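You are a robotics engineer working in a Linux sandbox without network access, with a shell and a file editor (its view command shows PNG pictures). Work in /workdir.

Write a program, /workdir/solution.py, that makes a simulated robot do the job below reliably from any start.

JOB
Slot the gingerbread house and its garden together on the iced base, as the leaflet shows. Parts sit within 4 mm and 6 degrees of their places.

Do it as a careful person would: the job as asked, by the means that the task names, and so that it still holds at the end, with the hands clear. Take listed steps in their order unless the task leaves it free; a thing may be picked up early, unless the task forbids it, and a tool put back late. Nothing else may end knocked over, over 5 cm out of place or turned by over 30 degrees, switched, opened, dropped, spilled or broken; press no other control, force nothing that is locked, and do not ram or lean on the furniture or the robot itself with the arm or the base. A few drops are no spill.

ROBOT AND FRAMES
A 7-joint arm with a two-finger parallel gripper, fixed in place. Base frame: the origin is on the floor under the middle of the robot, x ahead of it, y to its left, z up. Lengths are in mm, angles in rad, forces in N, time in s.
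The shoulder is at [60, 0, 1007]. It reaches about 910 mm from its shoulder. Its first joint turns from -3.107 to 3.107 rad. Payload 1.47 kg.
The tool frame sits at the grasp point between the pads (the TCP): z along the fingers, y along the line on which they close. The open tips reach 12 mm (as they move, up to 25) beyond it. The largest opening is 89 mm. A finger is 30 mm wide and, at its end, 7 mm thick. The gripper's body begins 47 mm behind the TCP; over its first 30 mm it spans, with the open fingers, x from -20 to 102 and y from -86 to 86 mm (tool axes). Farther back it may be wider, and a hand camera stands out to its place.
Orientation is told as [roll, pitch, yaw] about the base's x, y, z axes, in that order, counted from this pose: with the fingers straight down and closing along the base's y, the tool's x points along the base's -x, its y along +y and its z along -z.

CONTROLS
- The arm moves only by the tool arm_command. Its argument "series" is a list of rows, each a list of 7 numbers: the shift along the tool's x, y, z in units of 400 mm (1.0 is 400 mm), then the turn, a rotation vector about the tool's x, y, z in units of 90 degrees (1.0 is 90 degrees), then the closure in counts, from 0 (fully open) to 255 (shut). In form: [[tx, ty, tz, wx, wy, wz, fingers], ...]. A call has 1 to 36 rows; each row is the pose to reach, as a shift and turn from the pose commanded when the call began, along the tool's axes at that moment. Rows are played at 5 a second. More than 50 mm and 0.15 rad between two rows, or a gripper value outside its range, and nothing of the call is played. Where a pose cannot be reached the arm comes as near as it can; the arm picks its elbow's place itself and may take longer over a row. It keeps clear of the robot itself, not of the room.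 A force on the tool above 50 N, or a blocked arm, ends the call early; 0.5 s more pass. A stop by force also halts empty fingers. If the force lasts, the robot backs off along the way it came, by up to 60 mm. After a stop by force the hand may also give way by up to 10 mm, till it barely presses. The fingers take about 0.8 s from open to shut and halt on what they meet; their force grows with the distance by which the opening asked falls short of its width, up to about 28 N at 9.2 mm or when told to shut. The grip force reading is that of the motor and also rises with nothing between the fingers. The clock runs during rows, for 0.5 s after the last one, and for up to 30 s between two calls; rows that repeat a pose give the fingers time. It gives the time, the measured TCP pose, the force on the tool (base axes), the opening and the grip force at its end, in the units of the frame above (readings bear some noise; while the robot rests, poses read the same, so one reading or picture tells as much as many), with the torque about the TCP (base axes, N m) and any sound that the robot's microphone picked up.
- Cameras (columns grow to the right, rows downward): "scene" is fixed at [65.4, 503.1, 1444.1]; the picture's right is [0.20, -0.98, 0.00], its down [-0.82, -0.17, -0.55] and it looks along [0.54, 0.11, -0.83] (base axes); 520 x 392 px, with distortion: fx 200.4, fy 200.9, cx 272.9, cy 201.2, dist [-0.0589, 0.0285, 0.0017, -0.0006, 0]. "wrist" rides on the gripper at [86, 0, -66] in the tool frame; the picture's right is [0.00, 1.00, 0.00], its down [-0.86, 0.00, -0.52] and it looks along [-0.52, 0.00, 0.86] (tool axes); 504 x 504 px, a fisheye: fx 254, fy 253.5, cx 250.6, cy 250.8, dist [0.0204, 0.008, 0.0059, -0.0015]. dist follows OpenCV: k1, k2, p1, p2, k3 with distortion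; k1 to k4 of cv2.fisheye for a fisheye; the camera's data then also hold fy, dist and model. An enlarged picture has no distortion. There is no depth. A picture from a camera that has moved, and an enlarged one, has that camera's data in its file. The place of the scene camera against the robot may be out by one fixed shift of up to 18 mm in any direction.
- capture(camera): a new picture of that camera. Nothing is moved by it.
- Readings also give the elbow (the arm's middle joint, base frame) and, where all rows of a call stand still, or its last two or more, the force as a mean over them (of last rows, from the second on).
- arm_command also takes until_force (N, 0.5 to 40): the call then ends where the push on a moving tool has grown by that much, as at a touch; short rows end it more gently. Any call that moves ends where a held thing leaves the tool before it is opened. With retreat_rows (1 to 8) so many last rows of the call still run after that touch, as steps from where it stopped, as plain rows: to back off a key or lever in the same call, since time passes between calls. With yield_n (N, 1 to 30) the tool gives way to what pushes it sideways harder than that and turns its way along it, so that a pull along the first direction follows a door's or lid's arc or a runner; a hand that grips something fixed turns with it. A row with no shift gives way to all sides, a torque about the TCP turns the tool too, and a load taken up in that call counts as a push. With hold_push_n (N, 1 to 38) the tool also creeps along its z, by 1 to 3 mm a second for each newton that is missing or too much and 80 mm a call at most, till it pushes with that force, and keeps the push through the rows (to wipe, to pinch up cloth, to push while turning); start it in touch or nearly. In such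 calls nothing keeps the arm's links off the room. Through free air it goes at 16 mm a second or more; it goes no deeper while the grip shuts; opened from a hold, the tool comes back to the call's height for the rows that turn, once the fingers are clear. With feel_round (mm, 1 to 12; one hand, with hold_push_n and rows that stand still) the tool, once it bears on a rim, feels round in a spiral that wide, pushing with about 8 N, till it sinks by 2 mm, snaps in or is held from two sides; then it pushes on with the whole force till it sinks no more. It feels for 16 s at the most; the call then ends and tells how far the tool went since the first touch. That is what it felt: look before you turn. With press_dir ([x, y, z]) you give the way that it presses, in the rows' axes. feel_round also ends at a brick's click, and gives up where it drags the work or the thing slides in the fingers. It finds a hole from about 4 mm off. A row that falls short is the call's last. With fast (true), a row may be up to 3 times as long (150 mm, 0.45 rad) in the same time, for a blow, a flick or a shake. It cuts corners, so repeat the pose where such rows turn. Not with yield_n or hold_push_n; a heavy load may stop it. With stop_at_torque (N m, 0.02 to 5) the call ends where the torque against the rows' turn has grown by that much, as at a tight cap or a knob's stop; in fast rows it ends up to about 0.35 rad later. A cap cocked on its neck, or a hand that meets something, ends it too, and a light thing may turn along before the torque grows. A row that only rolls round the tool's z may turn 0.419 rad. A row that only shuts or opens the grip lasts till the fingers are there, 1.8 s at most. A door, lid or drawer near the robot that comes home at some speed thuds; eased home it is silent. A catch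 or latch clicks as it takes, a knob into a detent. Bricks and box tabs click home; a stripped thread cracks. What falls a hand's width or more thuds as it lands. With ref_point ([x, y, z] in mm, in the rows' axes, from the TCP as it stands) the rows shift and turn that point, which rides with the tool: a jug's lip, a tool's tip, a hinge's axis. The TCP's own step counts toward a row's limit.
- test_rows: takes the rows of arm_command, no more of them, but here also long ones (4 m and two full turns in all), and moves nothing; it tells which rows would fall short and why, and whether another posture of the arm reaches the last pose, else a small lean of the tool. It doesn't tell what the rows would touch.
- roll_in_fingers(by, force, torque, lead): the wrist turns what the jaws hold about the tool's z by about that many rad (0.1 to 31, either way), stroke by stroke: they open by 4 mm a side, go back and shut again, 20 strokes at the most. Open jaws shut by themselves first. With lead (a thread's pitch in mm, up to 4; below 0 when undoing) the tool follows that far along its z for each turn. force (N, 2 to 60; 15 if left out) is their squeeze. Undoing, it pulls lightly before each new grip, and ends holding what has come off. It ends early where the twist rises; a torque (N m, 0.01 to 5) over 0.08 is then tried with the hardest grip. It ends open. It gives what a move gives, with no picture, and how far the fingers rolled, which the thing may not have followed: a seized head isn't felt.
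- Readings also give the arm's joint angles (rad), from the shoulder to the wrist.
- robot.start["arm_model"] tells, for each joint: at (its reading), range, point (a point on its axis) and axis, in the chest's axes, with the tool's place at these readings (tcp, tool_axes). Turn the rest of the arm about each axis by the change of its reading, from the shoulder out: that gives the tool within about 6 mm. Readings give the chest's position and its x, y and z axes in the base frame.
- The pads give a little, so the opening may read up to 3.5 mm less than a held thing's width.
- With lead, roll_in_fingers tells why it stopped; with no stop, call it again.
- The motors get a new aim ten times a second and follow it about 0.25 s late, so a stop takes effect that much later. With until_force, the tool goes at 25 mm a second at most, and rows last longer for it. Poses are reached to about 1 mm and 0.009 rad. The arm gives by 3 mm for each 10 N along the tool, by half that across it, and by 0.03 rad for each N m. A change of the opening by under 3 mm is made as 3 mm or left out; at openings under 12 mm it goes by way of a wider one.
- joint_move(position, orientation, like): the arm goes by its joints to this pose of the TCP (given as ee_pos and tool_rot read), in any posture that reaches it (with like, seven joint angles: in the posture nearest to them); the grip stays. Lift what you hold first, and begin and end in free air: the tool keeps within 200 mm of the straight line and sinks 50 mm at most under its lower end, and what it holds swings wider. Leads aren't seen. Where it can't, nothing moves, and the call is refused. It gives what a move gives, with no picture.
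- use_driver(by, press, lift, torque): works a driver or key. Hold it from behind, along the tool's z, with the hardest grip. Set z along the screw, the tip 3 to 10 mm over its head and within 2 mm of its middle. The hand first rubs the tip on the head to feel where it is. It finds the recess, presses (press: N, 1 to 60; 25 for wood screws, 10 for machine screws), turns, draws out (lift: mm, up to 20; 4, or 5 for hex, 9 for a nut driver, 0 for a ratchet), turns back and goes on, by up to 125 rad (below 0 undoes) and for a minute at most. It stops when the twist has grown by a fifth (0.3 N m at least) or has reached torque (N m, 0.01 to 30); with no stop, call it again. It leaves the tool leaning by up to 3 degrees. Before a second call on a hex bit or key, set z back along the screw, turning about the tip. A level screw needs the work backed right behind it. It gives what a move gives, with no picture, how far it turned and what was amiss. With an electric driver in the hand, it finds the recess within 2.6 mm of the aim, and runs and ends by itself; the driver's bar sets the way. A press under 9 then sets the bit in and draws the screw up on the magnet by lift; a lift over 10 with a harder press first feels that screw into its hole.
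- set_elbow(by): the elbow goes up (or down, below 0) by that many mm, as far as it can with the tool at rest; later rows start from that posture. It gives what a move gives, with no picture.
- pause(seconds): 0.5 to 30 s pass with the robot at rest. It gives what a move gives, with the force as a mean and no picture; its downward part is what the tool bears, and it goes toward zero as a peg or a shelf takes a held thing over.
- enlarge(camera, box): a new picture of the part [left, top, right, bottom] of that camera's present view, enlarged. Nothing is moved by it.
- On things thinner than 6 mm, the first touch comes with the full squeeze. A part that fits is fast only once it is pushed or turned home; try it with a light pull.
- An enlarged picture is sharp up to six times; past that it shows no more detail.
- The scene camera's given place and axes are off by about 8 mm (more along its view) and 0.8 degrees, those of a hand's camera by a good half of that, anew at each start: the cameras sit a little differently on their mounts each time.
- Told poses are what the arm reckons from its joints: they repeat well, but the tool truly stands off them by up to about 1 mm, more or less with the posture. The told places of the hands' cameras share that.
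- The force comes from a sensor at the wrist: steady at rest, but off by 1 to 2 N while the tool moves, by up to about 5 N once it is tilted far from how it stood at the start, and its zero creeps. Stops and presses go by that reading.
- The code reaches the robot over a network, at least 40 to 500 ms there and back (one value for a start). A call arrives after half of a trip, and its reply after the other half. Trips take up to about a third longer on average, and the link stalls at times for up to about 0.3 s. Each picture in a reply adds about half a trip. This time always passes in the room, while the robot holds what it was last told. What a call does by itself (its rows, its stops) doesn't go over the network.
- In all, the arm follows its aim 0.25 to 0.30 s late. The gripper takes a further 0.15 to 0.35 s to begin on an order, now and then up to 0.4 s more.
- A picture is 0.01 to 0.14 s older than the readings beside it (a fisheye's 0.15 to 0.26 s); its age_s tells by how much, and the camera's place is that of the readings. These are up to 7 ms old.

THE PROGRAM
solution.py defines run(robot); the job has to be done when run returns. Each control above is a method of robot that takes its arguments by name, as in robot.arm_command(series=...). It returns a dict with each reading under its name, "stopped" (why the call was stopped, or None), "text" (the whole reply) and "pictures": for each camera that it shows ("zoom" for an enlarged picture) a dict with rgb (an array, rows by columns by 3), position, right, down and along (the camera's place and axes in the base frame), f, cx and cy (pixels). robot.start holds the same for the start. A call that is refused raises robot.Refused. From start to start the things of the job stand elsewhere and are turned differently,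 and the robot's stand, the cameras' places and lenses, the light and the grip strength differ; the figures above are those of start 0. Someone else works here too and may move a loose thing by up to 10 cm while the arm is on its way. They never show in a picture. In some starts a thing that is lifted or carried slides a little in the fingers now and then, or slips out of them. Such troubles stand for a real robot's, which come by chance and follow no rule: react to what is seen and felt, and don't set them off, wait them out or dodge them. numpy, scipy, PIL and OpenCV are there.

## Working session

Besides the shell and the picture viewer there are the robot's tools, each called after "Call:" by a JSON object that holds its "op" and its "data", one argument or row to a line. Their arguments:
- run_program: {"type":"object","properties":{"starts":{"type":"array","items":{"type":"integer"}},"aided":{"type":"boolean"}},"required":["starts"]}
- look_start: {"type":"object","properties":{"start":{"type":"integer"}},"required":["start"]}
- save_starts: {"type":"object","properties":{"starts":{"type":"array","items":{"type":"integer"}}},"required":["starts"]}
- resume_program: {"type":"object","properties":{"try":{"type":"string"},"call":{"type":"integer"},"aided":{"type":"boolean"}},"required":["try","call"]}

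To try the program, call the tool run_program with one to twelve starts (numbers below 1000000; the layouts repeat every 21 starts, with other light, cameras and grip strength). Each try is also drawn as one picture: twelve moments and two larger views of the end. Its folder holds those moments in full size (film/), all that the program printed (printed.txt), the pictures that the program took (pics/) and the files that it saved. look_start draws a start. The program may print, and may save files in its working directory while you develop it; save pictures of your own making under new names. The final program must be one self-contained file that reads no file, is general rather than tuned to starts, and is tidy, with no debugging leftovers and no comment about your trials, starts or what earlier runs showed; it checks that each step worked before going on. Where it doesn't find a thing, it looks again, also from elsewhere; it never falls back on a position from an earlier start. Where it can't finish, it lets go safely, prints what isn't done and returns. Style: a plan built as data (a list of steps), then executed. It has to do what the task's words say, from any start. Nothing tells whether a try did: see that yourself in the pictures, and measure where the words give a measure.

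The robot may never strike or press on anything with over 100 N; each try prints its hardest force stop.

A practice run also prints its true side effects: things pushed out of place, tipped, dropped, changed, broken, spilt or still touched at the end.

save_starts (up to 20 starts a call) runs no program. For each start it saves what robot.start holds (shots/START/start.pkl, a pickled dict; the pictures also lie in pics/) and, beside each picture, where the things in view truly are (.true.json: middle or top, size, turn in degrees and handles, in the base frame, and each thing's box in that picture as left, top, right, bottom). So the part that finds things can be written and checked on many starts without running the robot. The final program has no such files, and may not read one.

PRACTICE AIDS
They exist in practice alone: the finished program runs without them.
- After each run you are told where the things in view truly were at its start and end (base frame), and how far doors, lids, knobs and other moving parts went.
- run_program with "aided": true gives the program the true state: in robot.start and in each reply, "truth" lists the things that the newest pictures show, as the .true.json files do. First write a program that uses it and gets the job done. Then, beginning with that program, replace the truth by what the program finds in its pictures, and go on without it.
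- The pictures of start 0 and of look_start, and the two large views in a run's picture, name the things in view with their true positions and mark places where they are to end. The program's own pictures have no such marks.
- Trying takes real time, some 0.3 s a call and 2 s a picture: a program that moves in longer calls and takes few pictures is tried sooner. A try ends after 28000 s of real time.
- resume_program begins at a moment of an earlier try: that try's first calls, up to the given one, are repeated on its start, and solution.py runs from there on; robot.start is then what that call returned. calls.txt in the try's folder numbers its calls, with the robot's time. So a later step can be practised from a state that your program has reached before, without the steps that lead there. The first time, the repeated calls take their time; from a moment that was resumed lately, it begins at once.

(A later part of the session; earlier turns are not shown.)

```bash
cd /workdir && cat src/30_views.py src/40_fit.py src/45_search.py
```

```text
# ---------------------------------------------------------------------------------------------
# Pictures
# ---------------------------------------------------------------------------------------------

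def likeness(colour, pixels):
    """How much white-balanced pixels, with white near 1, look like one of the kit's colours."""
    top, bottom = pixels.max(-1), pixels.min(-1)
    red, green, blue = np.moveaxis(pixels, -1, 0)
    hue = np.arctan2(np.sqrt(3) * (green - blue), 2 * red - green - blue) / DEG
    strength = (top - bottom) / (top + 0.05)

    def tinted(low, high, least, soft=5):
        return ramp(hue, low - soft, low) * ramp(-hue, -high - soft, -high) * ramp(strength, 0.6 * least, least)

    if colour == BROWN:
        return tinted(13, 36, 0.33)
    if colour == ORANGE:
        return tinted(20, 45, 0.5)
    if colour == RED:
        return tinted(-14, 6, 0.4)
    if colour == LIGHT_GREEN:
        return tinted(72, 108, 0.35, 8)
    if colour == DARK_GREEN:
        return tinted(120, 160, 0.45, 8)
    if colour == MINT:
        return tinted(115, 165, 0.13, 12) * ramp(-strength, -0.55, -0.42) * ramp(top, 0.2, 0.35)
    if colour == CHOCOLATE:
        return ramp(-top, -0.5, -0.35)
    return ramp(-strength, -0.2, -0.1) * ramp(top, 0.35, 0.55)


class Camera(Frame):
    """Where a camera sits, and the gains that take out its colour cast."""

    def __init__(self, local):
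        super().__init__(local)
        self.gains = np.ones(3)


def told_pose(picture):
    axes = np.c_[picture["right"], picture["down"], picture["along"]]
    return pose(Rotation.from_matrix(axes).as_matrix(), picture["position"])


class View:
    """A picture, with the camera that took it, what carried that camera, and the hand as it was."""

    def __init__(self, picture, camera, carrier, hand_body):
        self.picture, self.camera, self.carrier, self.hand = picture, camera, carrier, hand_body
        self.height, self.width = picture["rgb"].shape[:2]
        self.focus = np.array([picture["f"], picture.get("fy", picture["f"])])
        self.middle = np.array([picture["cx"], picture["cy"]])
        self.balance()

    def balance(self):
        pixels = self.picture["rgb"] * self.camera.gains
        self.pixels = (pixels / max(np.percentile(pixels.min(-1), 85), 110)).astype(np.float32)

    @property
    def pose(self):
        return self.carrier.pose @ self.camera.local

    def project(self, points):
        x, y, z = np.moveaxis(carry(inverse(self.pose), points), -1, 0)
        model, k = self.picture.get("model"), self.picture.get("dist")
        if model == "fisheye":
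            radius = np.hypot(x, y) + 1e-9
            angle = np.arctan2(radius, z)
            bent = angle * np.polyval([k[3], k[2], k[1], k[0], 1], np.minimum(angle, 1.5) ** 2) / radius
            a, b = x * bent, y * bent
        else:
            a, b = x / np.maximum(z, 1e-3), y / np.maximum(z, 1e-3)
        if model == "radial":
            square = np.minimum(a * a + b * b, 9)
            bent = np.maximum(np.polyval([k[4], k[1], k[0], 1], square), 0.8)
            a, b = (a * bent + 2 * k[2] * a * b + k[3] * (square + 2 * a * a),
                    b * bent + 2 * k[3] * a * b + k[2] * (square + 2 * b * b))
        return np.stack([a, b], -1) * self.focus + self.middle

    def shows(self, places, border=2.0):
        inside = ((places > border) & (places < np.array([self.width, self.height]) - 1 - border)).all(-1)
        if self.picture.get("model") == "fisheye":
            inside &= np.linalg.norm(places - self.middle, axis=-1) < 275
        return inside

    def sample(self, places, image=None):
        places = np.clip(places, -10, 1000).astype(np.float32)
        return cv2.remap(self.pixels if image is None else image, places[..., 0], places[..., 1],
                         cv2.INTER_LINEAR, borderMode=cv2.BORDER_REPLICATE)

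    def cover(self, bodies, margin=0.0):
        """The pixels that the bodies may cover."""
        mask = np.zeros((self.height, self.width), np.uint8)
        eye = inverse(self.pose)
        for body in bodies:
            for solid in body.shape.solids:
                points = carry(body.pose, solid.edges.points)
                seen = carry(eye, points)
                points = points[unit(seen)[:, 2] > 0.15]
                if len(points) > 2:
                    hull = cv2.convexHull(np.clip(self.project(points), -5000, 5000).astype(np.int32))
                    width = np.clip(2 * margin * self.focus[0] / np.linalg.norm(seen, axis=1).mean(), 1, 80)
                    cv2.fillConvexPoly(mask, hull, 1)
                    cv2.polylines(mask, [hull], True, 1, int(width))
        return mask

    def trace(self, points, bodies):
        """How far the rays to the points go, and the colour of what they meet."""
        origin = self.pose[:3, 3]
        rays = unit(points - origin)
        depth, colour = np.full(len(rays), np.inf), np.full(len(rays), -1)
        for body in list(bodies) + [self.hand]:
            T = body.pose
            for solid in body.shape.solids:
                hit = solid.hit(carry(inverse(T), origin), rays @ T[:3, :3], 1.5 if body is self.hand else 0)
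                colour[hit < depth] = solid.colour
                depth = np.minimum(depth, hit)
        return depth, colour


# ---------------------------------------------------------------------------------------------
# Measuring poses by fitting outlines to pictures
# ---------------------------------------------------------------------------------------------

def freedom(shifts, degrees):
    """How far a frame may be off, along and about its own axes."""
    return np.r_[np.broadcast_to(shifts, 3), np.broadcast_to(degrees, 3) * DEG] + 1e-6


class Outline:
    """The part of a body's outline that a view should show, and where the picture has it.

    A bright ground eats into an outline and a dark one adds to it: it has grown by that many mm.
    """

    def __init__(self, view, body, scenery, growth):
        self.view, self.body, self.growth = view, body, growth
        T, edges, eye = body.pose, body.shape.edges, view.pose[:3, 3]
        rays = unit(edges.points - carry(inverse(T), eye))
        left, right = (edges.left * rays).sum(1), (edges.right * rays).sum(1)
        across = np.cross(edges.tangents, rays)
        keep = (left * right < 0) & (np.linalg.norm(across, axis=1) > 0.25) & (edges.colours != PLAIN)
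        keep &= view.shows(view.project(carry(T, edges.points)), 6)
        outward = unit(across * np.sign((across * (edges.left + edges.right)).sum(1))[:, None])[keep]
        points, colours = edges.points[keep], edges.colours[keep]
        distance = np.linalg.norm(carry(T, points) - eye, axis=1)
        depth, behind = view.trace(carry(T, points + 0.8 * outward), scenery)
        clear = (depth > distance - 1) & ((behind != colours) | (colours == WHITE))
        depth, _ = view.trace(carry(T, points - 0.8 * outward), [b for b in scenery if b is not body])
        clear &= depth > distance - 1
        self.points, self.outward, self.colours = points[clear], outward[clear], colours[clear]
        self.tangents = edges.tangents[keep][clear]
        self.places = self.normals = self.scales = self.weights = None

    def search(self, reach):
        """Looks for each edge point in the picture, up to reach mm to either side."""
        view, T, points = self.view, self.body.pose, self.points + self.growth * self.outward
        places = view.project(carry(T, points))
        along = unit(view.project(carry(T, points + 0.1 * self.tangents)) - places)
        normals = along[:, ::-1] * (1, -1)
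        scales = ((view.project(carry(T, points + 0.1 * self.outward)) - places) * normals).sum(1) / 0.1
        normals, scales = normals * np.sign(scales)[:, None], np.abs(scales)
        span = np.clip(reach * scales, 1.5, 70)
        offsets = np.arange(-np.ceil(span.max()) - 6, np.ceil(span.max()) + 6.1, 0.5)
        line = places[:, None] + offsets[:, None] * normals[:, None]
        profile = sum(view.sample(line + k * along[:, None]) for k in (-1, 0, 1)) / 3
        slope = np.linalg.norm(gaussian_filter1d(profile, 1.6, axis=1, order=1), axis=2)
        like = np.zeros(slope.shape)
        for colour in np.unique(self.colours):
            like[self.colours == colour] = likeness(colour, profile[self.colours == colour])
        brightness = profile.min(2)
        inner = np.where((offsets < 0) & (offsets > -span[:, None] - 6), brightness, 0).max(1, keepdims=True)
        like *= np.where(self.colours[:, None] == WHITE, ramp(brightness / (inner + 0.01), 0.65, 0.85), 1)
        like = uniform_filter1d(like, 4, axis=1)
        peak = (slope >= np.roll(slope, 1, 1)) & (slope > np.roll(slope, -1, 1))
        border = np.maximum(np.roll(like, 5, 1) * (1 - np.roll(like, -6, 1)), self.body.shape.gloss)
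        score = peak * ramp(slope, 0.008, 0.05) * border
        score *= (np.abs(offsets) <= span[:, None]) * view.shows(line, 3)
        best = np.argmax(score * (1 - 0.6 * (offsets / span[:, None]) ** 2), 1).clip(1, len(offsets) - 2)
        rows = np.arange(len(best))
        before, at, after = (slope[rows, best + k] for k in (-1, 0, 1))
        found = offsets[best] + 0.25 * np.clip((before - after) / (before - 2 * at + after - 1e-9), -1, 1)
        self.places, self.normals, self.scales = places + found[:, None] * normals, normals, scales + 1e-6
        self.weights = ramp(score[rows, best], 0.08, 0.5)

    def misses(self):
        """By how many pixels each edge point misses, and how that changes as the point shifts."""
        points = carry(self.body.pose, self.points + self.growth * self.outward)
        places = self.view.project(points + np.r_[np.zeros((1, 3)), 0.01 * np.eye(3)][:, None])
        offsets = ((places - self.places) * self.normals).sum(2)
        return points, offsets[0], (offsets[1:] - offsets[0]).T / 0.01

    def matched(self):
        return self.weights * (np.abs(self.misses()[1]) < 0.6 + 0.45 * self.scales)


class Fit:
    """Moves the free frames till the bodies' outlines lie on the edges in the views.

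    An edge has no say in a shift that hardly moves it, such as a shift along a plate seen edge on.
    """

    FAINT, GROWTH = 0.12, 0.15

    def __init__(self, views, bodies, free, scenery, reach, priors=None):
        self.free, self.before = free, {frame: frame.local for frame in free}
        self.priors = self.before | (priors or {})
        self.outlines, self.information = [], None
        reaches = [reach * 0.55 ** k for k in range(8) if reach * 0.55 ** k > 0.8] + [0.7, 0.7]
        for k, reach in enumerate(reaches):
            if k % 2 == 0:
                growths = {(outline.view, outline.body): outline.growth for outline in self.outlines}
                outlines = [Outline(*pair, scenery, growths.get(pair, 0)) for pair in product(views, bodies)]
                self.outlines = [outline for outline in outlines if len(outline.points) > 3]
            for outline in self.outlines:
                outline.search(reach)
            for tolerance in (0.6, 0.3, 0.2, 0.15):
                self.improve(reach * tolerance)

    def improve(self, tolerance):
        frames, growths = list(self.free), [outline.growth for outline in self.outlines]
        stiffness = np.concatenate([self.free[frame] for frame in frames] + [[self.GROWTH] * len(growths)]) ** -2
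        information = np.diag(stiffness)
        pull = stiffness * np.concatenate([between(self.priors[frame], frame.local) for frame in frames] + [growths])
        for outline, which in zip(self.outlines, np.eye(len(growths))):
            points, misses, slopes = outline.misses()
            rates = np.zeros((len(points), len(frames), 6))
            for k, frame in enumerate(frames):
                view = outline.view
                sign = outline.body.rides_on(frame) - (view.carrier.rides_on(frame) or frame is view.camera)
                if sign:
                    T = view.pose if frame is view.camera else frame.pose
                    own = slopes @ T[:3, :3]
                    own *= np.abs(unit(own)) > self.FAINT
                    rates[:, k] = sign * np.c_[own, np.cross(carry(inverse(T), points), own)]
            rates = np.c_[rates.reshape(len(points), -1), np.outer(outline.scales, which)]
            weights = outline.weights / (1 + (misses / (0.3 + tolerance * outline.scales)) ** 2) ** 2
            weights = weights / (0.7 + 0.2 * outline.scales) ** 2
            information += rates.T @ (weights[:, None] * rates)
            pull += rates.T @ (weights * misses)
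        steps, grown = np.split(np.linalg.solve(information, -pull), [6 * len(frames)])
        for frame, step in zip(frames, steps.reshape(-1, 6)):
            frame.local = frame.local @ twist(step)
        for outline, step in zip(self.outlines, grown):
            outline.growth = np.clip(outline.growth + step, -0.7, 0.4)
        self.information = information

    def undo(self):
        for frame, local in self.before.items():
            frame.local = local

    def support(self, body, view=None):
        """How many of the body's edge points were found in their place, and what share that is."""
        matches = [outline.matched() for outline in self.outlines
                   if outline.body is body and view in (None, outline.view)]
        matches = np.concatenate(matches + [[0]])
        return matches.sum(), matches.mean()

    def finds(self, body):
        found, share = self.support(body)
        return found >= 15 and share >= 0.4

    def spread(self, frame):
        """How far off the frame may still be."""
        k = 6 * list(self.free).index(frame)
        return np.sqrt(np.diag(np.linalg.inv(self.information))[k:k + 6])


# ---------------------------------------------------------------------------------------------
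# Finding things from afar by their colours
# ---------------------------------------------------------------------------------------------

TABLE_HEIGHT = 740.0
CELL = 4.0
MAP = np.stack(np.meshgrid(np.arange(-350, 1150, CELL), np.arange(-900, 1100, CELL), indexing="ij"), -1)


def plane(height):
    return np.concatenate([MAP, np.full(MAP.shape[:2] + (1,), height)], -1)


def marks(colour, weight, points, height=0.0, frame=np.eye(4)):
    """Points of a thing, counted from the table, that should show a colour (or not, by the weight)."""
    points = np.array(points, float)
    if points.shape[1] == 2:
        points = np.c_[points, np.zeros(len(points))]
    return [(colour, weight / len(points), point) for point in carry(shift(z=height) @ frame, points)]


def both_sides(points):
    return list(points) + [(-point[0], *point[1:]) for point in points if point[0]]


BASE_BLANKS = both_sides([(0, 40), (20, 25), (20, 55), (80, 20), (80, 70), (115, 15), (65, -30), (65, -60),
                          (20, -80), (0, 97), (120, -68)]) + [(112, 70)]
BASE_MARKS = (marks(INK, 1.6, both_sides([(45, y) for y in (-8, 20, 40, 60, 88)] + [(0, 0), (25, 0), (0, 80), (25, 80)]
                                         + [(x, -94) for x in (52, 78, 104)] + [(102, -35), (92, -35), (102, -45)]
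                                         + [(0, -32 - 21 * k) for k in range(4)]) + [(-112, 70)], BOARD)
              + marks(INK, -1.6, BASE_BLANKS, BOARD) + marks(WHITE, 0.3, BASE_BLANKS, BOARD))
RACK_MARKS = (marks(BROWN, 0.3, both_sides([(x, y, 60) for x in (40, 66, 92) for y in (0, -60)]), 0)
              + marks(BROWN, 0.15, both_sides([(x, -180, 35) for x in (45, 66, 87)]))
              + marks(DARK_GREEN, 0.3, [(x + dx, -120, 35) for x in (-100, -34) for dx in (-10, 10)])
              + marks(LIGHT_GREEN, 0.3, [(x + dx, -120, 35) for x in (100, 34) for dx in (-10, 10)])
              + marks(WHITE, 0.1, both_sides([(0, -180), (60, -240), (115, -240), (120, -200)]), BOARD))
TRAY_MARKS = (marks(MINT, 0.6, both_sides([(125, y) for y in (70, 0, -80, -150, -205)] + [(0, 70), (0, 0), (60, -205)]),
                    BOARD)
              + marks(MINT, -0.6, both_sides([(150, y) for y in (60, -70, -200)] + [(90, 98), (90, -234)]), BOARD)
              + marks(MINT, -0.4, both_sides(list(product((30, 98), (-48, 0, 48)))), BOARD)
              + marks(BROWN, 0.4, both_sides(list(product((64,), (-54, -24, 24, 54)))), BOARD + THICK))
LEAFLET_BLANKS = [(-100, 65), (-95, 35), (25, 65), (55, 45), (185, 50), (185, 20), (175, 285), (-165, 248), (190, 240),
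                  (125, 235), (-105, 145), (-50, 145), (30, 20)]
LEAFLET_MARKS = (marks(INK, 1.6, [(x, 287) for x in range(-185, 100, 40)]
                       + [(-78, 232), (0, 228), (83, 232), (181, 205), (-152, 145), (-78, 112), (7, 145), (88, 145),
                          (173, 150), (-155, 55), (-30, 68), (-35, 55), (108, 62), (132, 62)], frame=LEANING)
                 + marks(INK, -1.6, LEAFLET_BLANKS, frame=LEANING) + marks(WHITE, 0.3, LEAFLET_BLANKS, frame=LEANING))


def colour_map(view, colour, height, ink_width):
    """How much each cell of a level plane shows a colour, and whether it is in view."""
    places = view.project(plane(height))
    pixels = view.sample(places)
    if colour == INK:
        brightness = pixels.min(-1)
        paper = cv2.morphologyEx(brightness, cv2.MORPH_CLOSE, np.ones((int(ink_width / CELL),) * 2))
        like = (1 - brightness / (paper + 0.02)) * ramp(paper, 0.35, 0.55)
    else:
        like = likeness(colour, pixels)
    seen = view.shows(places) & (view.sample(places, view.cover([view.hand], 2)) == 0)
    return np.float32([like * seen, seen])


def vote(views, pattern, table, ink_width=24.0, blur=3.0):
    """The spot on the table where a pattern of marks fits the views best, and how well."""
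    maps, rim, best = {}, 85, (-np.inf, None)
    for colour, z in {(colour, round(point[2] / 10) * 10) for colour, _, point in pattern}:
        like, seen = sum(colour_map(view, colour, table + z, ink_width) for view in views)
        maps[colour, z] = np.pad(cv2.GaussianBlur(like / np.maximum(seen, 1), None, blur / CELL), rim)
    rows, columns = MAP.shape[:2]
    for yaw in np.arange(0, 360, 3) * DEG:
        score = np.zeros((rows, columns), np.float32)
        cells = np.round(carry(turn(Z, yaw), [point for _, _, point in pattern])[:, :2] / CELL).astype(int) + rim
        for (colour, weight, point), (i, j) in zip(pattern, cells):
            score += np.float32(weight) * maps[colour, round(point[2] / 10) * 10][i:i + rows, j:j + columns]
        if score.max() > best[0]:
            best = score.max(), spot(*MAP[np.unravel_index(score.argmax(), score.shape)], table, yaw)
    return best


def corners_and_curves(view, hidden, height):
    """How much each cell of a level plane shows edges that run in several directions, and whether it is in view."""
    places = view.project(plane(height))
    seen = cv2.erode(np.uint8(view.shows(places, 8) & (view.sample(places, hidden) == 0)), np.ones((3, 3)))
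    slopes = np.array(np.gradient(np.log(view.sample(places) + 0.15), axis=(0, 1)))
    along, across = slopes * (seen / np.maximum(np.sqrt((slopes ** 2).sum((0, 3))) / 0.35, 1))[..., None]
    a, b, c, seen = (cv2.GaussianBlur(np.float32(image), None, 14 / CELL) for image in
                     ((along * along).sum(2), (along * across).sum(2), (across * across).sum(2), seen))
    return np.array([np.sqrt(np.maximum((a + c) / 2 - np.hypot((a - c) / 2, b), 0)), seen])


@lru_cache(maxsize=None)
def skin_of(shape):
    """Points spread over the coloured skin of a shape, with their normals and colours."""
    points = np.random.default_rng(0).uniform(shape.low - 1, shape.high + 1, (60000, 3))
    points = points[np.abs(shape.distance(points)) < 0.4]
    nearest = np.argmin([solid.distance(points, 3) + 0.3 * (solid.colour == PLAIN) for solid in shape.solids], 0)
    colours = np.array([solid.colour for solid in shape.solids])[nearest]
    points, colours = (column[colours < WHITE][:120] for column in (points, colours))
    slopes = [shape.distance(points + step) - shape.distance(points - step) for step in 0.6 * np.eye(3)]
    return points, unit(np.stack(slopes, -1)), colours


class Sheet:
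    """What a view shows round a point: where it has a lost part's colours, and nothing known explains them."""

    CELL, HALF = 1.5, 110

    def __init__(self, view, shape, near, known):
        eye = view.pose[:3, 3]
        sight, self.distance = unit(near - eye), np.linalg.norm(near - eye)
        right = unit(np.cross(sight, view.pose[:3, 1]))
        self.frame = pose(np.c_[right, np.cross(sight, right), sight], eye)
        steps = np.arange(-self.HALF, self.HALF + 1) * self.CELL
        points = carry(self.frame, np.stack(np.meshgrid(steps, steps, self.distance, indexing="ij"), -1)[:, :, 0])
        places = view.project(points)
        depth, expected = (column.reshape(len(steps), -1) for column in view.trace(points.reshape(-1, 3), known))
        seen = view.shows(places, 3) & (view.sample(places, view.cover([view.hand], 2)) == 0)
        seen[[0, -1]] = seen[:, [0, -1]] = False
        self.depth = np.float32(minimum_filter(depth * (unit(points - eye) @ sight), 3) + 3)
        pixels, self.evidence = view.sample(places, cv2.GaussianBlur(view.pixels, None, 1)), np.zeros((WHITE,) + seen.shape)
        for colour in set(skin_of(shape)[2]):
            like = grey_closing(likeness(colour, pixels), 4)
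            like -= grey_opening(np.maximum(like, ~seen), int(2 * shape.radius / self.CELL))
            explained = maximum_filter(np.isin(expected, (colour, PLAIN)), 3)
            self.evidence[colour] = np.minimum(2 * like - 1, np.where(explained, 0.15, 1)) * seen

    def speaks_for(self, points, colours):
        """From -1 to 1, for points in the sheet's frame; 0 where they would be hidden."""
        cells = points[..., :2] * (self.distance / self.CELL / np.maximum(points[..., 2:], 1)) + (self.HALF + 0.5)
        i, j = np.moveaxis(cells.astype(int).clip(0, 2 * self.HALF), -1, 0)
        return self.evidence[colours, i, j] * (points[..., 2] < self.depth[i, j])

    def agreement(self, poses, points, normals, colours):
        """How much of a skin, at each of the poses, shows its colours."""
        poses = np.float32(inverse(self.frame) @ poses)
        facing = -(unit(poses[:, None, :3, 3]) @ poses[:, :3, :3])[:, 0] @ normals.T
        return (self.speaks_for(carry_many(poses, np.float32(points)), colours) * np.maximum(facing, 0)).mean(1)


def likely_poses(sheets, kind, near, floors):
    """The poses of a part that best explain the sheets: some at rest on one of the floors, and some turned any way."""
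    rng, shape, count = np.random.default_rng(0), kind.shape, 20000
    skin, middle = skin_of(shape), shift(*shape.centre)
    cloud = rng.uniform((*near[:2] - 150, floors[0]), (*near[:2] + 150, floors[0] + 150), (10 * count, 3))
    says = np.array([np.max([sheet.speaks_for(carry(inverse(sheet.frame), cloud), colour) for colour in set(skin[2])], 0)
                     for sheet in sheets])
    odds = np.exp(2.5 * says.sum(0)) * (says.max(0) > 0) + 1e-9
    seeds = rng.choice(cloud, count, p=odds / odds.sum())
    level = rng.choice([spot(0, 0, floor, yaw * DEG) @ stood(shape, rest)
                        for floor, yaw, rest in product(floors, range(0, 360, 5), kind.rests)], count)
    askew = np.tile(np.eye(4), (count, 1, 1))
    askew[:, :3, :3] = Rotation.from_quat(rng.normal(size=(count, 4))).as_matrix()

    def scores(poses):
        return sum(sheet.agreement(poses @ inverse(middle), *skin) for sheet in sheets)

    found = []
    for poses, free, wanted in ((level, np.array([1, 1, 0, 0, 0, 1]), 2), (askew, np.ones(6), 5)):
        touching = carry_many(poses, rng.choice(skin[0], (count, 1)))[:, 0]
        poses[:, :3, 3] += (seeds - touching) * free[:3]
        poses = poses @ middle
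        poses = poses[np.argsort(-scores(poses))[:200]]
        for size in np.geomspace(1, 0.1, 14):
            steps = rng.normal(size=(len(poses), 24, 6)) * free * size * freedom(0.15 * shape.radius, 14)
            steps[:, 0] = 0
            tries = poses[:, None].repeat(24, 1)
            tries[..., :3, :3] = (Rotation.from_rotvec(steps[..., 3:].reshape(-1, 3)).as_matrix().reshape(-1, 24, 3, 3)
                                  @ tries[..., :3, :3])
            tries[..., :3, 3] += steps[..., :3]
            poses = tries[np.arange(len(poses)), scores(tries.reshape(-1, 4, 4)).reshape(-1, 24).argmax(1)]
        best = []
        for T in poses[np.argsort(-scores(poses))] @ inverse(middle):
            outline = carry(T, shape.points[::10])
            if all(shape.distance(carry(inverse(other), outline), 20).max() > 0.15 * shape.radius for other in best):
                best.append(T)
            if len(best) == wanted:
                break
        found += best
    return found


def grey_gains(pixels):
    """The gains that make the bright, pale ones among these pixels grey."""
    pixels = pixels.reshape(-1, 3).astype(float)
    pale = pixels[(pixels.max(1) < 250) & (np.ptp(pixels, axis=1) < 0.3 * pixels.max(1))]
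    if len(pale) < 20:
        return np.ones(3)
    bright = pale[pale.sum(1) >= np.percentile(pale.sum(1), 70)]
    colour = np.median(bright / bright.mean(1, keepdims=True), axis=0)
    return colour.mean() / colour
```

```bash
cd /workdir && cat dev/hooks.py dev/S.py dev/lay.py dev/t7.py dev/mkresume.py dev/log.sh dev/ed.py; ls runs
```

```text
# ---- development hooks ----
import pickle, traceback, time as _time
np.set_printoptions(precision=2, suppress=True, linewidth=200)
DEV = dict(n=0, t=0.0, truth={}, log=open('dev.log', 'w'))
def LOG(*a):
    print('%6.1f' % DEV['t'], *a, file=DEV['log'], flush=True)
def dg(s): return np.r_[s[:3], s[3:] / DEG]
def _draw(view, outlines):
    im = np.ascontiguousarray(view.picture['rgb'][..., ::-1]).copy()
    for o in outlines:
        if o.view is not view: continue
        u = view.project(carry(o.body.pose, o.points)); m = o.matched()
        for p, g in zip(u, m):
            cv2.circle(im, tuple(np.clip(np.round(p * 4), -9999, 9999).astype(int).tolist()), 4, (255, 255, 0) if g > .3 else (255, 0, 255), -1, cv2.LINE_AA, 2)
    return cv2.resize(im, (504, 504 * im.shape[0] // im.shape[1]))
_fit = Fit.__init__
def _fit2(self, views, bodies, free, scenery, reach, priors=None):
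    before = {f: f.local for f in free}; t0 = _time.process_time()
    DEV['n'] += 1
    _fit(self, views, bodies, free, scenery, reach, priors)
    ims = [_draw(v, self.outlines) for v in views[:4]]; h = max(i.shape[0] for i in ims)
    cv2.imwrite('fit%03d.jpg' % DEV['n'], np.hstack([np.pad(i, ((0, h - i.shape[0]), (0, 0), (0, 0))) for i in ims]), [1, 88])
    sup = ' '.join('%s %d/%.2f' % (b.name.replace(' ', '_'), *self.support(b)) for b in bodies if self.support(b)[0] > 0 or b in free or b.parent in free and type(b.parent) is Hold)
    LOG('  fit%03d' % DEV['n'], '%.1fs' % (_time.process_time() - t0), sup[:230])
    for f in list(free)[:3]:
        LOG('       ', getattr(f, 'name', type(f).__name__), dg(between(before[f], f.local)), ('IH %s sd %s' % (dg(between(f.first, f.local)), dg(self.spread(f)))) if type(f) is Hold else '')
Fit.__init__ = _fit2
_vote = vote
def vote(views, pattern, *a):
    s, T = _vote(views, pattern, *a); LOG('  vote', len(views), len(pattern), '%.2f' % s, T[:2, 3], '%.0f' % (bearing(T[:, 0]) / DEG)); return s, T
_take = Arm.take
def _take2(self, reply, aim=None):
    DEV['t'] = reply['t']; DEV['reply'] = reply; _take(self, reply, aim)
    if self.stopped: LOG('  STOP', str(self.stopped)[:70], reply['ft_force'], 'w', self.opening)
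    elif aim is not None and apart(aim, self.pose)[0] > 3: LOG('  SHORT', dg(between(aim, self.pose)), self.joints, reply['text'][-150:].replace('\n', ' '))
Arm.take = _take2
_choose = choose_transfer
def choose_transfer(k, part, *a):
    t0 = _time.process_time(); tr = _choose(k, part, *a)
    LOG('  grip', None if tr is None else (tr.grip[:3, 3].round(), tr.grip[:3, 0].round(1), 'lean %.0f %.0f cost %.1f' % (lean_of(part.pose @ tr.grip) / DEG, lean_of(tr.goal @ tr.grip) / DEG, tr.cost)), '%.1fs' % (_time.process_time() - t0)); return tr
def _wrap(cls, name, after=None):
    f = getattr(cls, name)
    def g(self, *a, **k):
        r = f(self, *a, **k); after(self, a, k, r); return r
    setattr(cls, name, g)
def _held(arm):
    B = DEV['B']
    for p in B.scene.parts:
        if p.rides_on(arm.tool):
            return min((dg(between(B.base.pose @ p.step.place @ y, p.pose)) for y in p.kind.symmetries), key=lambda s: abs(s[3:]).max())
_wrap(Arm, 'follow', lambda s, a, k, r: k.get('until_force') and LOG('  guarded', r, _held(s), DEV['reply']['ft_force']))
_wrap(Arm, 'settle', lambda s, a, k, r: LOG('  settle', _held(s)))
_wrap(Arm, 'fingers', lambda s, a, k, r: s.holds and LOG('  closed', s.opening, 'F', DEV['reply']['grip_force'], 'joints', s.joints))
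_wrap(Scene, 'measure_held', lambda s, a, k, r: LOG('  held', _held(s.mover.arm), 'IH', dg(between(a[0].parent.first, a[0].parent.local)).round(1), 'w', s.mover.arm.opening, _truth(a[0])))
_wrap(Scene, 'examine', lambda s, a, k, r: LOG('  examined', r, min((dg(between(s.base.pose @ a[0].step.place @ y, a[0].pose)) for y in a[0].kind.symmetries), key=lambda s: abs(s[3:]).max()).round(1), _truth(a[0])))
_wrap(Scene, 'hunches', lambda s, a, k, r: LOG('  hunches', np.round(r[:6]).tolist()))
_wrap(Scene, 'find_nose', lambda s, a, k, r: LOG('  nose', r, a[0].position, a[0].pose[:3, 2], '%.1f' % (bearing(a[0].pose[:, 0]) / DEG)))
_wrap(Builder, 'drag', lambda s, a, k, r: LOG('  dragged, off goal', dg(between(a[1], a[0].pose))))
_wrap(Insertion, 'probe', lambda s, a, k, r: LOG('  PROBE', a[0], 'at', dg(s.error()), 'F', r[0], 'end %.1f' % s.far_end(*r)))
_find = Scene.find
def _find2(self, part, views=()):
    if part.kind is not SNOWMEN and DEV.get('halt', 1):
        self.eyes.look('scene'); self.eyes.look('wrist'); self.eyes.look('scene', around(self.base, 200)); raise SystemError('lost ' + part.name)
    return _find(self, part, views)
Scene.find = _find2
_route = Mover.route
def _route2(self, goal):
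    t0 = _time.process_time(); r = _route(self, goal)
    if len(r) > 1: LOG('  route', (r[0][:3, 3] - self.arm.pose[:3, 3]).round(), (r[-2][:3, 3] - goal[:3, 3]).round(), '%.1fs' % (_time.process_time() - t0))
    return r
Mover.route = _route2
_move = Builder.achieve
def _move2(self, part, *a):
    LOG('MOVE', part.name); r = _move(self, part, *a)
    LOG('DONE', part.name, min((dg(between(self.base.pose @ part.step.place @ y, part.pose)) for y in part.kind.symmetries), key=lambda s: abs(s[3:]).max())); return r
Builder.achieve = _move2
_trouble = Trouble.__init__
def _trouble2(self, *a):
    LOG('TROUBLE', *a); _trouble(self, *a)
    if "isn't to be seen" in a[0] and DEV.get('halt', 1):
        for k in ('scene', 'wrist'): DEV['B'].scene.eyes.look(k)
        DEV['B'].scene.eyes.look('scene', around(DEV['B'].base, 200)); raise SystemError('dropped')
Trouble.__init__ = _trouble2
_init = Builder.__init__
def _init2(self, robot): DEV['B'] = self; _init(self, robot)
Builder.__init__ = _init2
_run = run
def run(robot):
    try: _run(robot)
    except Exception as e:
        LOG(traceback.format_exc()); print('EXC', repr(e))
_elbow = Arm.raise_elbow
def _elbow2(self):
    q, t = self.joints, DEV['t']; _elbow(self); LOG('  elbow', q, self.joints, '%.1fs' % (DEV['t'] - t))
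Arm.raise_elbow = _elbow2
_wrap(Arm, 'jump', lambda s, a, k, r: LOG('  jump', r, s.joints))
def pack(v): return dict(pic=v.picture, cam='wrist' if v.camera is DEV['B'].scene.eyes.cameras['wrist'] else 'scene', carrier=v.carrier.local, hand=v.hand.local, w=round(DEV['B'].arm.opening))
DEV['looks'] = []
def _look_after(s, a, k, v):
    B = DEV['B']
    DEV['looks'].append(dict(cam=a[0], carrier=v.carrier.local, hand=v.hand.local, w=round(s.arm.opening), t=DEV['t'], fit=DEV['n'] + 1, camlocal=v.camera.local, gains=v.camera.gains,
                             bodies=[(b.name, b.pose, getattr(b.parent, 'name', None if b.parent is None else 'held')) for b in B.scene.bodies]))
    pickle.dump(DEV['looks'], open('looks.pkl', 'wb'))
_wrap(Eyes, 'look', _look_after)

def _truth(p):
    """the true middle in the part's believed frame, and true yaw and tilt"""
    c = carry(p.pose, p.shape.centre); key = p.name.split()[-1]
    ts = [x for x in DEV['truth'] if key in x['name'] and np.linalg.norm(np.array(x['centre']) - c) < 30]
    if not ts: return ''
    x = min(ts, key=lambda x: np.linalg.norm(np.array(x['centre']) - c))
    return 'TRUE %s yaw %.1f tilt %s' % (carry(inverse(p.pose), x['centre']).round(1) - p.shape.centre.round(1), (x['yaw'] - bearing(p.pose[:, 0]) / DEG + 90) % 180 - 90, x['tilt'])
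class _Spy:
    def __init__(s, r): s.r = r
    def note(s, x): DEV['truth'] = x.get('truth', []) + [t for t in DEV['truth'] if DEV.get('tt') == DEV['t']]; DEV['tt'] = DEV['t']; return x
    def capture(s, **k): return s.note(s.r.capture(**k))
    def enlarge(s, **k): return s.note(s.r.enlarge(**k))
_wrap(Eyes, '__init__', lambda s, a, k, r: setattr(s, 'robot', _Spy(s.robot)))
_wrap(Scene, 'measure', lambda s, a, k, r: LOG('  measured', r, _truth(a[0])))

# ---- resuming ----
DEV['calls'] = 0; DEV['states'] = []
class _Robot:
    def __init__(s, r):
        s._r, s.start, s.Refused = r, dict(r.start), r.Refused
        if 'STATE' in globals():
            s.start.update(STATE['start']); DEV['calls'] = STATE['call']
            s.start['pictures'] = {k: s.capture(camera=k)['pictures'][k] for k in ('scene', 'wrist')}
    def __getattr__(s, name):
        f = getattr(s._r, name)
        def g(**k):
            DEV['calls'] += 1; r = f(**k)
            if 'sound' in r['text'].lower() or 'hear' in r['text'].lower(): LOG('  SOUND', [l for l in r['text'].split('\n') if 'sound' in l.lower() or 'hear' in l.lower()])
            return r
        return g
_run2 = run
def run(robot): _run2(_Robot(robot))
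def _dump(B):
    s = B.arm.robot.start
    DEV['states'].append(dict(t=DEV['t'], call=DEV['calls'], start={k: s[k] for k in ('arm_model', 'chest axes', 'chest position')},
        cams={k: (c.local, c.gains) for k, c in B.scene.eyes.cameras.items()},
        bodies=[(b.name, b.pose, getattr(b.parent, 'name', None)) for b in B.scene.bodies]))
    pickle.dump(DEV['states'], open('states.pkl', 'wb'))
_move3 = Builder.achieve
def _move4(self, part, *a):
    if not self.sits(part): _dump(self)
    return _move3(self, part, *a)
Builder.achieve = _move4
def _restore(self):
    sc = self.scene; named = {b.name: b for b in sc.parts + list(sc.boards.values()) + [sc.table, sc.leaflet]}
    for k, (T, g) in STATE['cams'].items(): sc.eyes.cameras[k].local, sc.eyes.cameras[k].gains = T, g
    for n, T, p in STATE['bodies']: named[n].put(T)
    for n, T, p in STATE['bodies']:
        named[n].put(T, named.get(p)); sc.know(named[n])
if 'STATE' in globals(): Builder.prepare = _restore
"""offline helpers on top of the sources"""
import glob,sys,os,json,pickle,time
for _f in sorted(glob.glob('/workdir/src/[0-9]*.py')): exec(compile(open(_f).read(),_f,'exec'),globals())
sys.path.insert(0,'/workdir')
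from mont import mont
np.set_printoptions(precision=2,suppress=True,linewidth=200)
def loadpic(f):
    d=json.load(open(f[:-4]+'.json'))
    for k in ('position','right','down','along','dist'):
        if k in d: d[k]=np.array(d[k],float)
    d['rgb']=cv2.imread(f)[...,::-1].copy(); d['file']=f; return d
def loadrun(r,kind=''):
    return [loadpic(f) for f in sorted(glob.glob(f'/workdir/runs/{r}/pics/*{kind}.png'),key=lambda f:int(os.path.basename(f).split('_')[0]))]
MOUNT0=pose(Rotation.from_matrix(np.array([[0,1,0],[-0.8557,0,-0.5175],[-0.5175,0,0.8557]]).T).as_matrix(),[86.15,0.1,-66.4])
def wview(pic,cam,w=89):
    tool=Frame(told_pose(pic)@inverse(MOUNT0)); return View(pic,cam,tool,Body('hand',hand(int(round(w)))[0],np.eye(4),tool))
def draw(view,outlines,s=1.0):
    im=cv2.resize(np.ascontiguousarray(view.picture['rgb'][...,::-1]),None,fx=s,fy=s,interpolation=cv2.INTER_CUBIC)
    for o in outlines:
        if o.view is not view: continue
        u=view.project(carry(o.body.pose,o.points)); m=o.matched() if o.places is not None else np.zeros(len(u))
        for k,(p,g) in enumerate(zip(u,m)):
            cv2.circle(im,tuple(np.round(((p+.5)*s-.5)*4).astype(int).tolist()),4,(255,255,0) if g>.3 else (255,0,255),-1,cv2.LINE_AA,2)
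    return im
def ortho(view,T,x0,x1,y0,y1,s):
    xs=np.arange(x0,x1,1/s)+.5/s; ys=np.arange(y1,y0,-1/s)-.5/s
    A,B=np.meshgrid(xs,ys); u=view.project(carry(T,np.stack([A,B,0*A],-1))).astype(np.float32)
    return cv2.remap(np.ascontiguousarray(view.picture['rgb'][...,::-1]),u[...,0],u[...,1],cv2.INTER_CUBIC)
def grid(im,x0,x1,y0,y1,s,step=10,lab=20):
    ov=im.copy()
    for x in range(int(np.ceil(x0/step))*step,int(x1)+1,step):
        u=int(round((x-x0)*s-.5)); cv2.line(ov,(u,0),(u,im.shape[0]),(255,255,0),1)
    for y in range(int(np.ceil(y0/step))*step,int(y1)+1,step):
        v=int(round((y1-y)*s-.5)); cv2.line(ov,(0,v),(im.shape[1],v),(255,255,0),1)
    im=cv2.addWeighted(ov,0.3,im,0.7,0)
    for x in range(int(np.ceil(x0/lab))*lab,int(x1)+1,lab): cv2.putText(im,str(x),(int((x-x0)*s)+1,12),0,0.4,(0,255,255),1)
    for y in range(int(np.ceil(y0/lab))*lab,int(y1)+1,lab): cv2.putText(im,str(y),(1,int((y1-y)*s)-2),0,0.4,(0,255,255),1)
    return im
def looks(run):
    """the views that Eyes.look took, with the bodies as then believed"""
    L=pickle.load(open(f'/workdir/runs/{run}/looks.pkl','rb'))
    files=sorted(glob.glob(f'/workdir/runs/{run}/pics/*.png'),key=lambda f:int(os.path.basename(f).split('_')[0]))
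    files=[f for f in files if not os.path.basename(f).startswith('000_')]
    files=files[len(files)-len(L):]
    for l,f in zip(L,files): l['file']=f
    return L
def lview(l):
    c=Camera(l['camlocal']); c.gains=l['gains']
    return View(loadpic(l['file']),c,Frame(l['carrier']),Body('hand',hand(l['w'])[l['cam']=='scene'],l['hand']))
def lbodies(l):
    sh={s.label:s.kind.shape for s in PLAN}|dict(table=TABLE,base=BASE,rack=RACK,tray=TRAY,leaflet=LEAFLET)
    B={n:Body(n,sh[n],T) for n,T,p in l['bodies']}
    for n,T,p in l['bodies']:
        if p in B: B[n].put(T,B[p])
    return B
exec(open('/workdir/dev/S.py').read())
def layout(i):
    st=pickle.load(open(f'/workdir/shots/{i}/start.pkl','rb'))
    t=json.load(open(f'/workdir/shots/{i}/pics/000_scene.true.json'))['things']
    g=lambda n:[x for x in t if x['name']==n]
    b=g('iced house base')[0]; base=Body('base',BASE,spot(*b['centre'][:2],760,b['yaw']*DEG))
    G=g('gingerbread gable'); rack=Body('rack',RACK,spot(*np.mean([x['centre'][:2] for x in G],0),760,G[0]['yaw']*DEG))
    G=g('gingerbread roof panel'); tray=Body('tray',TRAY,spot(*np.mean([x['centre'][:2] for x in G],0),760,G[0]['yaw']*DEG))
    return st,dict(base=base,rack=rack,tray=tray,table=Body('table',TABLE,shift(z=740)))
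exec(open('/workdir/dev/lay.py').read())
for i in map(int,sys.argv[1:]):
    st,B=layout(i); K=Kinematics(st); print('start',i)
    parts=[Part(s,s.stock,B[s.board]) if s.board else Part(s,B['tray'].pose@spot(170,-100,-20,1)) for s in PLAN]
    for s,p in zip(PLAN,parts):
        t0=time.time(); tr=choose_transfer(K,p,[B['base'].pose@s.place@y for y in s.kind.symmetries],s.entry,list(B.values())+parts)
        if tr is None: print('  ',s.label,'NONE r=%.0f'%np.hypot(*(p.position[:2]-[60,0])),'%.1fs'%(time.time()-t0))
        elif len(sys.argv)==2 or tr.cost>9: print('  ',s.label,tr.grip[:3,3].round(),'x',tr.grip[:3,0].round(1),'lean %.0f %.0f'%(lean_of(p.pose@tr.grip)/DEG,lean_of(tr.goal@tr.grip)/DEG),'cost %.1f'%tr.cost,'r=%.0f'%np.hypot(*(p.position[:2]-[60,0])),'%.1fs'%(time.time()-t0))
        p.put(B['base'].pose@s.place,B['base'])
"""mkresume.py RUN t [RUN t ...]: writes dev/_state.py with the believed state at the first look after time t; prints the call to resume from"""
exec(open('/workdir/dev/S.py').read())
import base64
run,t=sys.argv[1],float(sys.argv[2])
start=run.split('start')[1]
if os.path.exists(f'/workdir/runs/{run}/states.pkl'):
    S=min(pickle.load(open(f'/workdir/runs/{run}/states.pkl','rb')),key=lambda s:abs(s['t']-t))
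else:
    L=looks(run); k=max(k for k,l in enumerate(L) if l['t']<=t+0.05)
    s0=pickle.load(open(f'/workdir/shots/{start}/start.pkl','rb'))
    cams={l['cam']:(l['camlocal'],l['gains']) for l in L[:k+2]}
    calls=[l.split() for l in open(f'/workdir/runs/{run}/calls.txt')]
    S=dict(t=t,bodies=L[k+1]['bodies'],cams=cams,start={k:s0[k] for k in ('arm_model','chest axes','chest position')},call=max(int(c[0]) for c in calls if float(c[1])<=t+0.05))
open('/workdir/dev/_state.py','w').write('import pickle, base64\nSTATE = pickle.loads(base64.b64decode(%r))\n'%base64.b64encode(pickle.dumps(S)))
print('resume at call',S['call'],'t',S['t'])
#!/bin/bash
# log.sh run [pattern]
grep -v '^ *[0-9.]* \{8\}' /workdir/runs/$1/dev.log | grep -E "${2:-MOVE|DONE|TROUBLE|STOP|SHORT|Error|examined|nose|dragged|line }" | cut -c1-${3:-150}
def sub(f,a,b,n=1):
    f='/workdir/src/'+f; s=open(f).read(); assert s.count(a)>=1,(f,a); assert n!=1 or s.count(a)==1,(f,a,s.count(a)); open(f,'w').write(s.replace(a,b))
002_start0
003_start0
004_start0
005_start0
006_start0
007_start0
008_start0
009_start1
010_start7
011_start0
011_start1
012_start0
012_start7
013_start1
013_start10
013_start2
013_start3
013_start4
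013_start5
013_start6
013_start8
014_start0
014_start2
014_start3
014_start4
014_start5
014_start8
015_start2
015_start4
015_start5
015_start8
016_start0
016_start2
016_start4
016_start5
017_start2
018_start2
019_start2
020_start0
020_start4
020_start5
020_start8
021_start0
022_start4
023_start4
024_start0
025_start0
025_start8
```

View /workdir/start0/pics/000_scene.png

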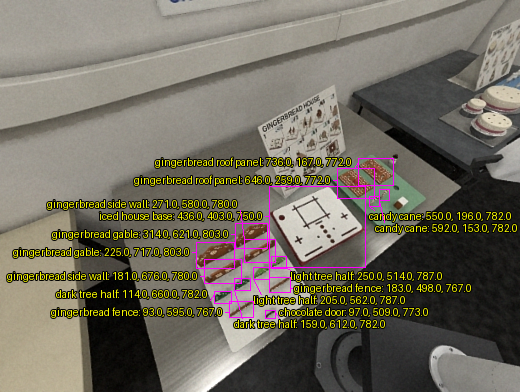

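```bash
cd /workdir && ls runs/025_start8 | grep -v fit | head -30; cat runs/025_start8/printed.txt | head -30; dev/log.sh 025_start8 | tail -40; tail -3 runs/025_start8/calls.txt
```

```text
calls.txt
dev.log
film
film.png
looks.pkl
pics
printed.txt
solution.py
states.pkl
EXC SystemError('lost left candy cane')
 585.7 DONE chimney [ 0.39 -2.86 -0.76 -0.2   0.15 -0.34]
 585.7 MOVE left dark tree half
 674.2   examined True [ 0.7 -0.4 -1.9 -0.7 -1.3  1.3] TRUE [-1.2 -0.4  0. ] yaw -1.7 tilt 0
 674.2 DONE left dark tree half [ 0.65 -0.36 -1.9  -0.65 -1.26  1.31]
 674.2 MOVE right dark tree half
 714.7   STOP stopped in row 8: the force on the tool changed by as much as was aske [-0.2, -0.3, 1.3] w 4.9
 720.6   examined True [ 1.6  1.2 -1.4  0.8 -0.8  1.7] TRUE [-1.  -1.2 -0.5] yaw -2.1 tilt 0
 720.6 DONE right dark tree half [ 1.6   1.22 -1.43  0.75 -0.8   1.71]
 720.6 MOVE left light tree half
 764.6   STOP stopped in row 8: the force on the tool changed by as much as was aske [-0.2, -0.6, 0.9] w 4.9
 770.9   examined True [ 0.5  0.5 -1.1 -0.  -0.1 -1.7] TRUE [ 1.   0.  -0.8] yaw 1.2 tilt 0
 770.9 DONE left light tree half [ 0.51  0.46 -1.05 -0.   -0.13 -1.71]
 770.9 MOVE right light tree half
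 840.3   STOP stopped in row 8: the force on the tool changed by as much as was aske [-0.1, 0.0, 1.1] w 4.9
 846.8   examined True [-1.3 -1.3 -0.8 -0.4  0.9  0.9] TRUE [ 0.8  1.4 -1.1] yaw -1.3 tilt 0
 846.8 DONE right light tree half [-1.3  -1.28 -0.84 -0.45  0.93  0.91]
 846.8 MOVE left candy cane
1052.2 TROUBLE the left candy cane won't go in
1252.4   STOP stopped in row 5: the force on the tool changed by as much as was aske [-0.9, -0.8, 2.2] w 8.1
1263.1   STOP stopped in row 2: the force on the tool changed by as much as was aske [0.3, -1.0, 0.0] w 8.1
1264.9 TROUBLE the left candy cane won't go in
1285.3   STOP stopped in row 2: the force on the tool changed by as much as was aske [0.4, -0.9, 0.4] w 8.1
1296.5   STOP stopped in row 4: the force on the tool changed by as much as was aske [-0.1, -0.9, 0.7] w 8.1
1318.2   STOP stopped in row 4: the force on the tool changed by as much as was aske [0.5, -0.7, 1.1] w 8.1
1334.9   STOP stopped in row 3: the force on the tool changed by as much as was aske [0.4, -0.8, 0.7] w 8.1
1349.3   STOP stopped in row 5: the force on the tool changed by as much as was aske [-1.5, -0.9, 5.3] w 8.1
1361.4   STOP stopped in row 5: the force on the tool changed by as much as was aske [-0.1, -0.8, 1.3] w 8.1
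1366.9   examined False [-0. -0.  0. -0. -0.  0.] 
1366.9 TROUBLE the left candy cane isn't where it was put
1378.1   examined False [-0. -0.  0. -0.  0.  0.] 
  File "solution.py", line 2068, in run
  File "solution.py", line 1977, in run
  File "solution.py", line 1971, in build
  File "solution.py", line 2126, in _move4
  File "solution.py", line 2053, in _move2
    LOG('MOVE', part.name); r = _move(self, part, *a)
  File "solution.py", line 1956, in achieve
  File "solution.py", line 2042, in _find2
    self.eyes.look('scene'); self.eyes.look('wrist'); self.eyes.look('scene', around(self.base, 200)); raise SystemError('lost ' + part.name)
SystemError: lost left candy cane
930 1379.8 s capture
931 1379.9 s capture
932 1380.1 s enlarge
```

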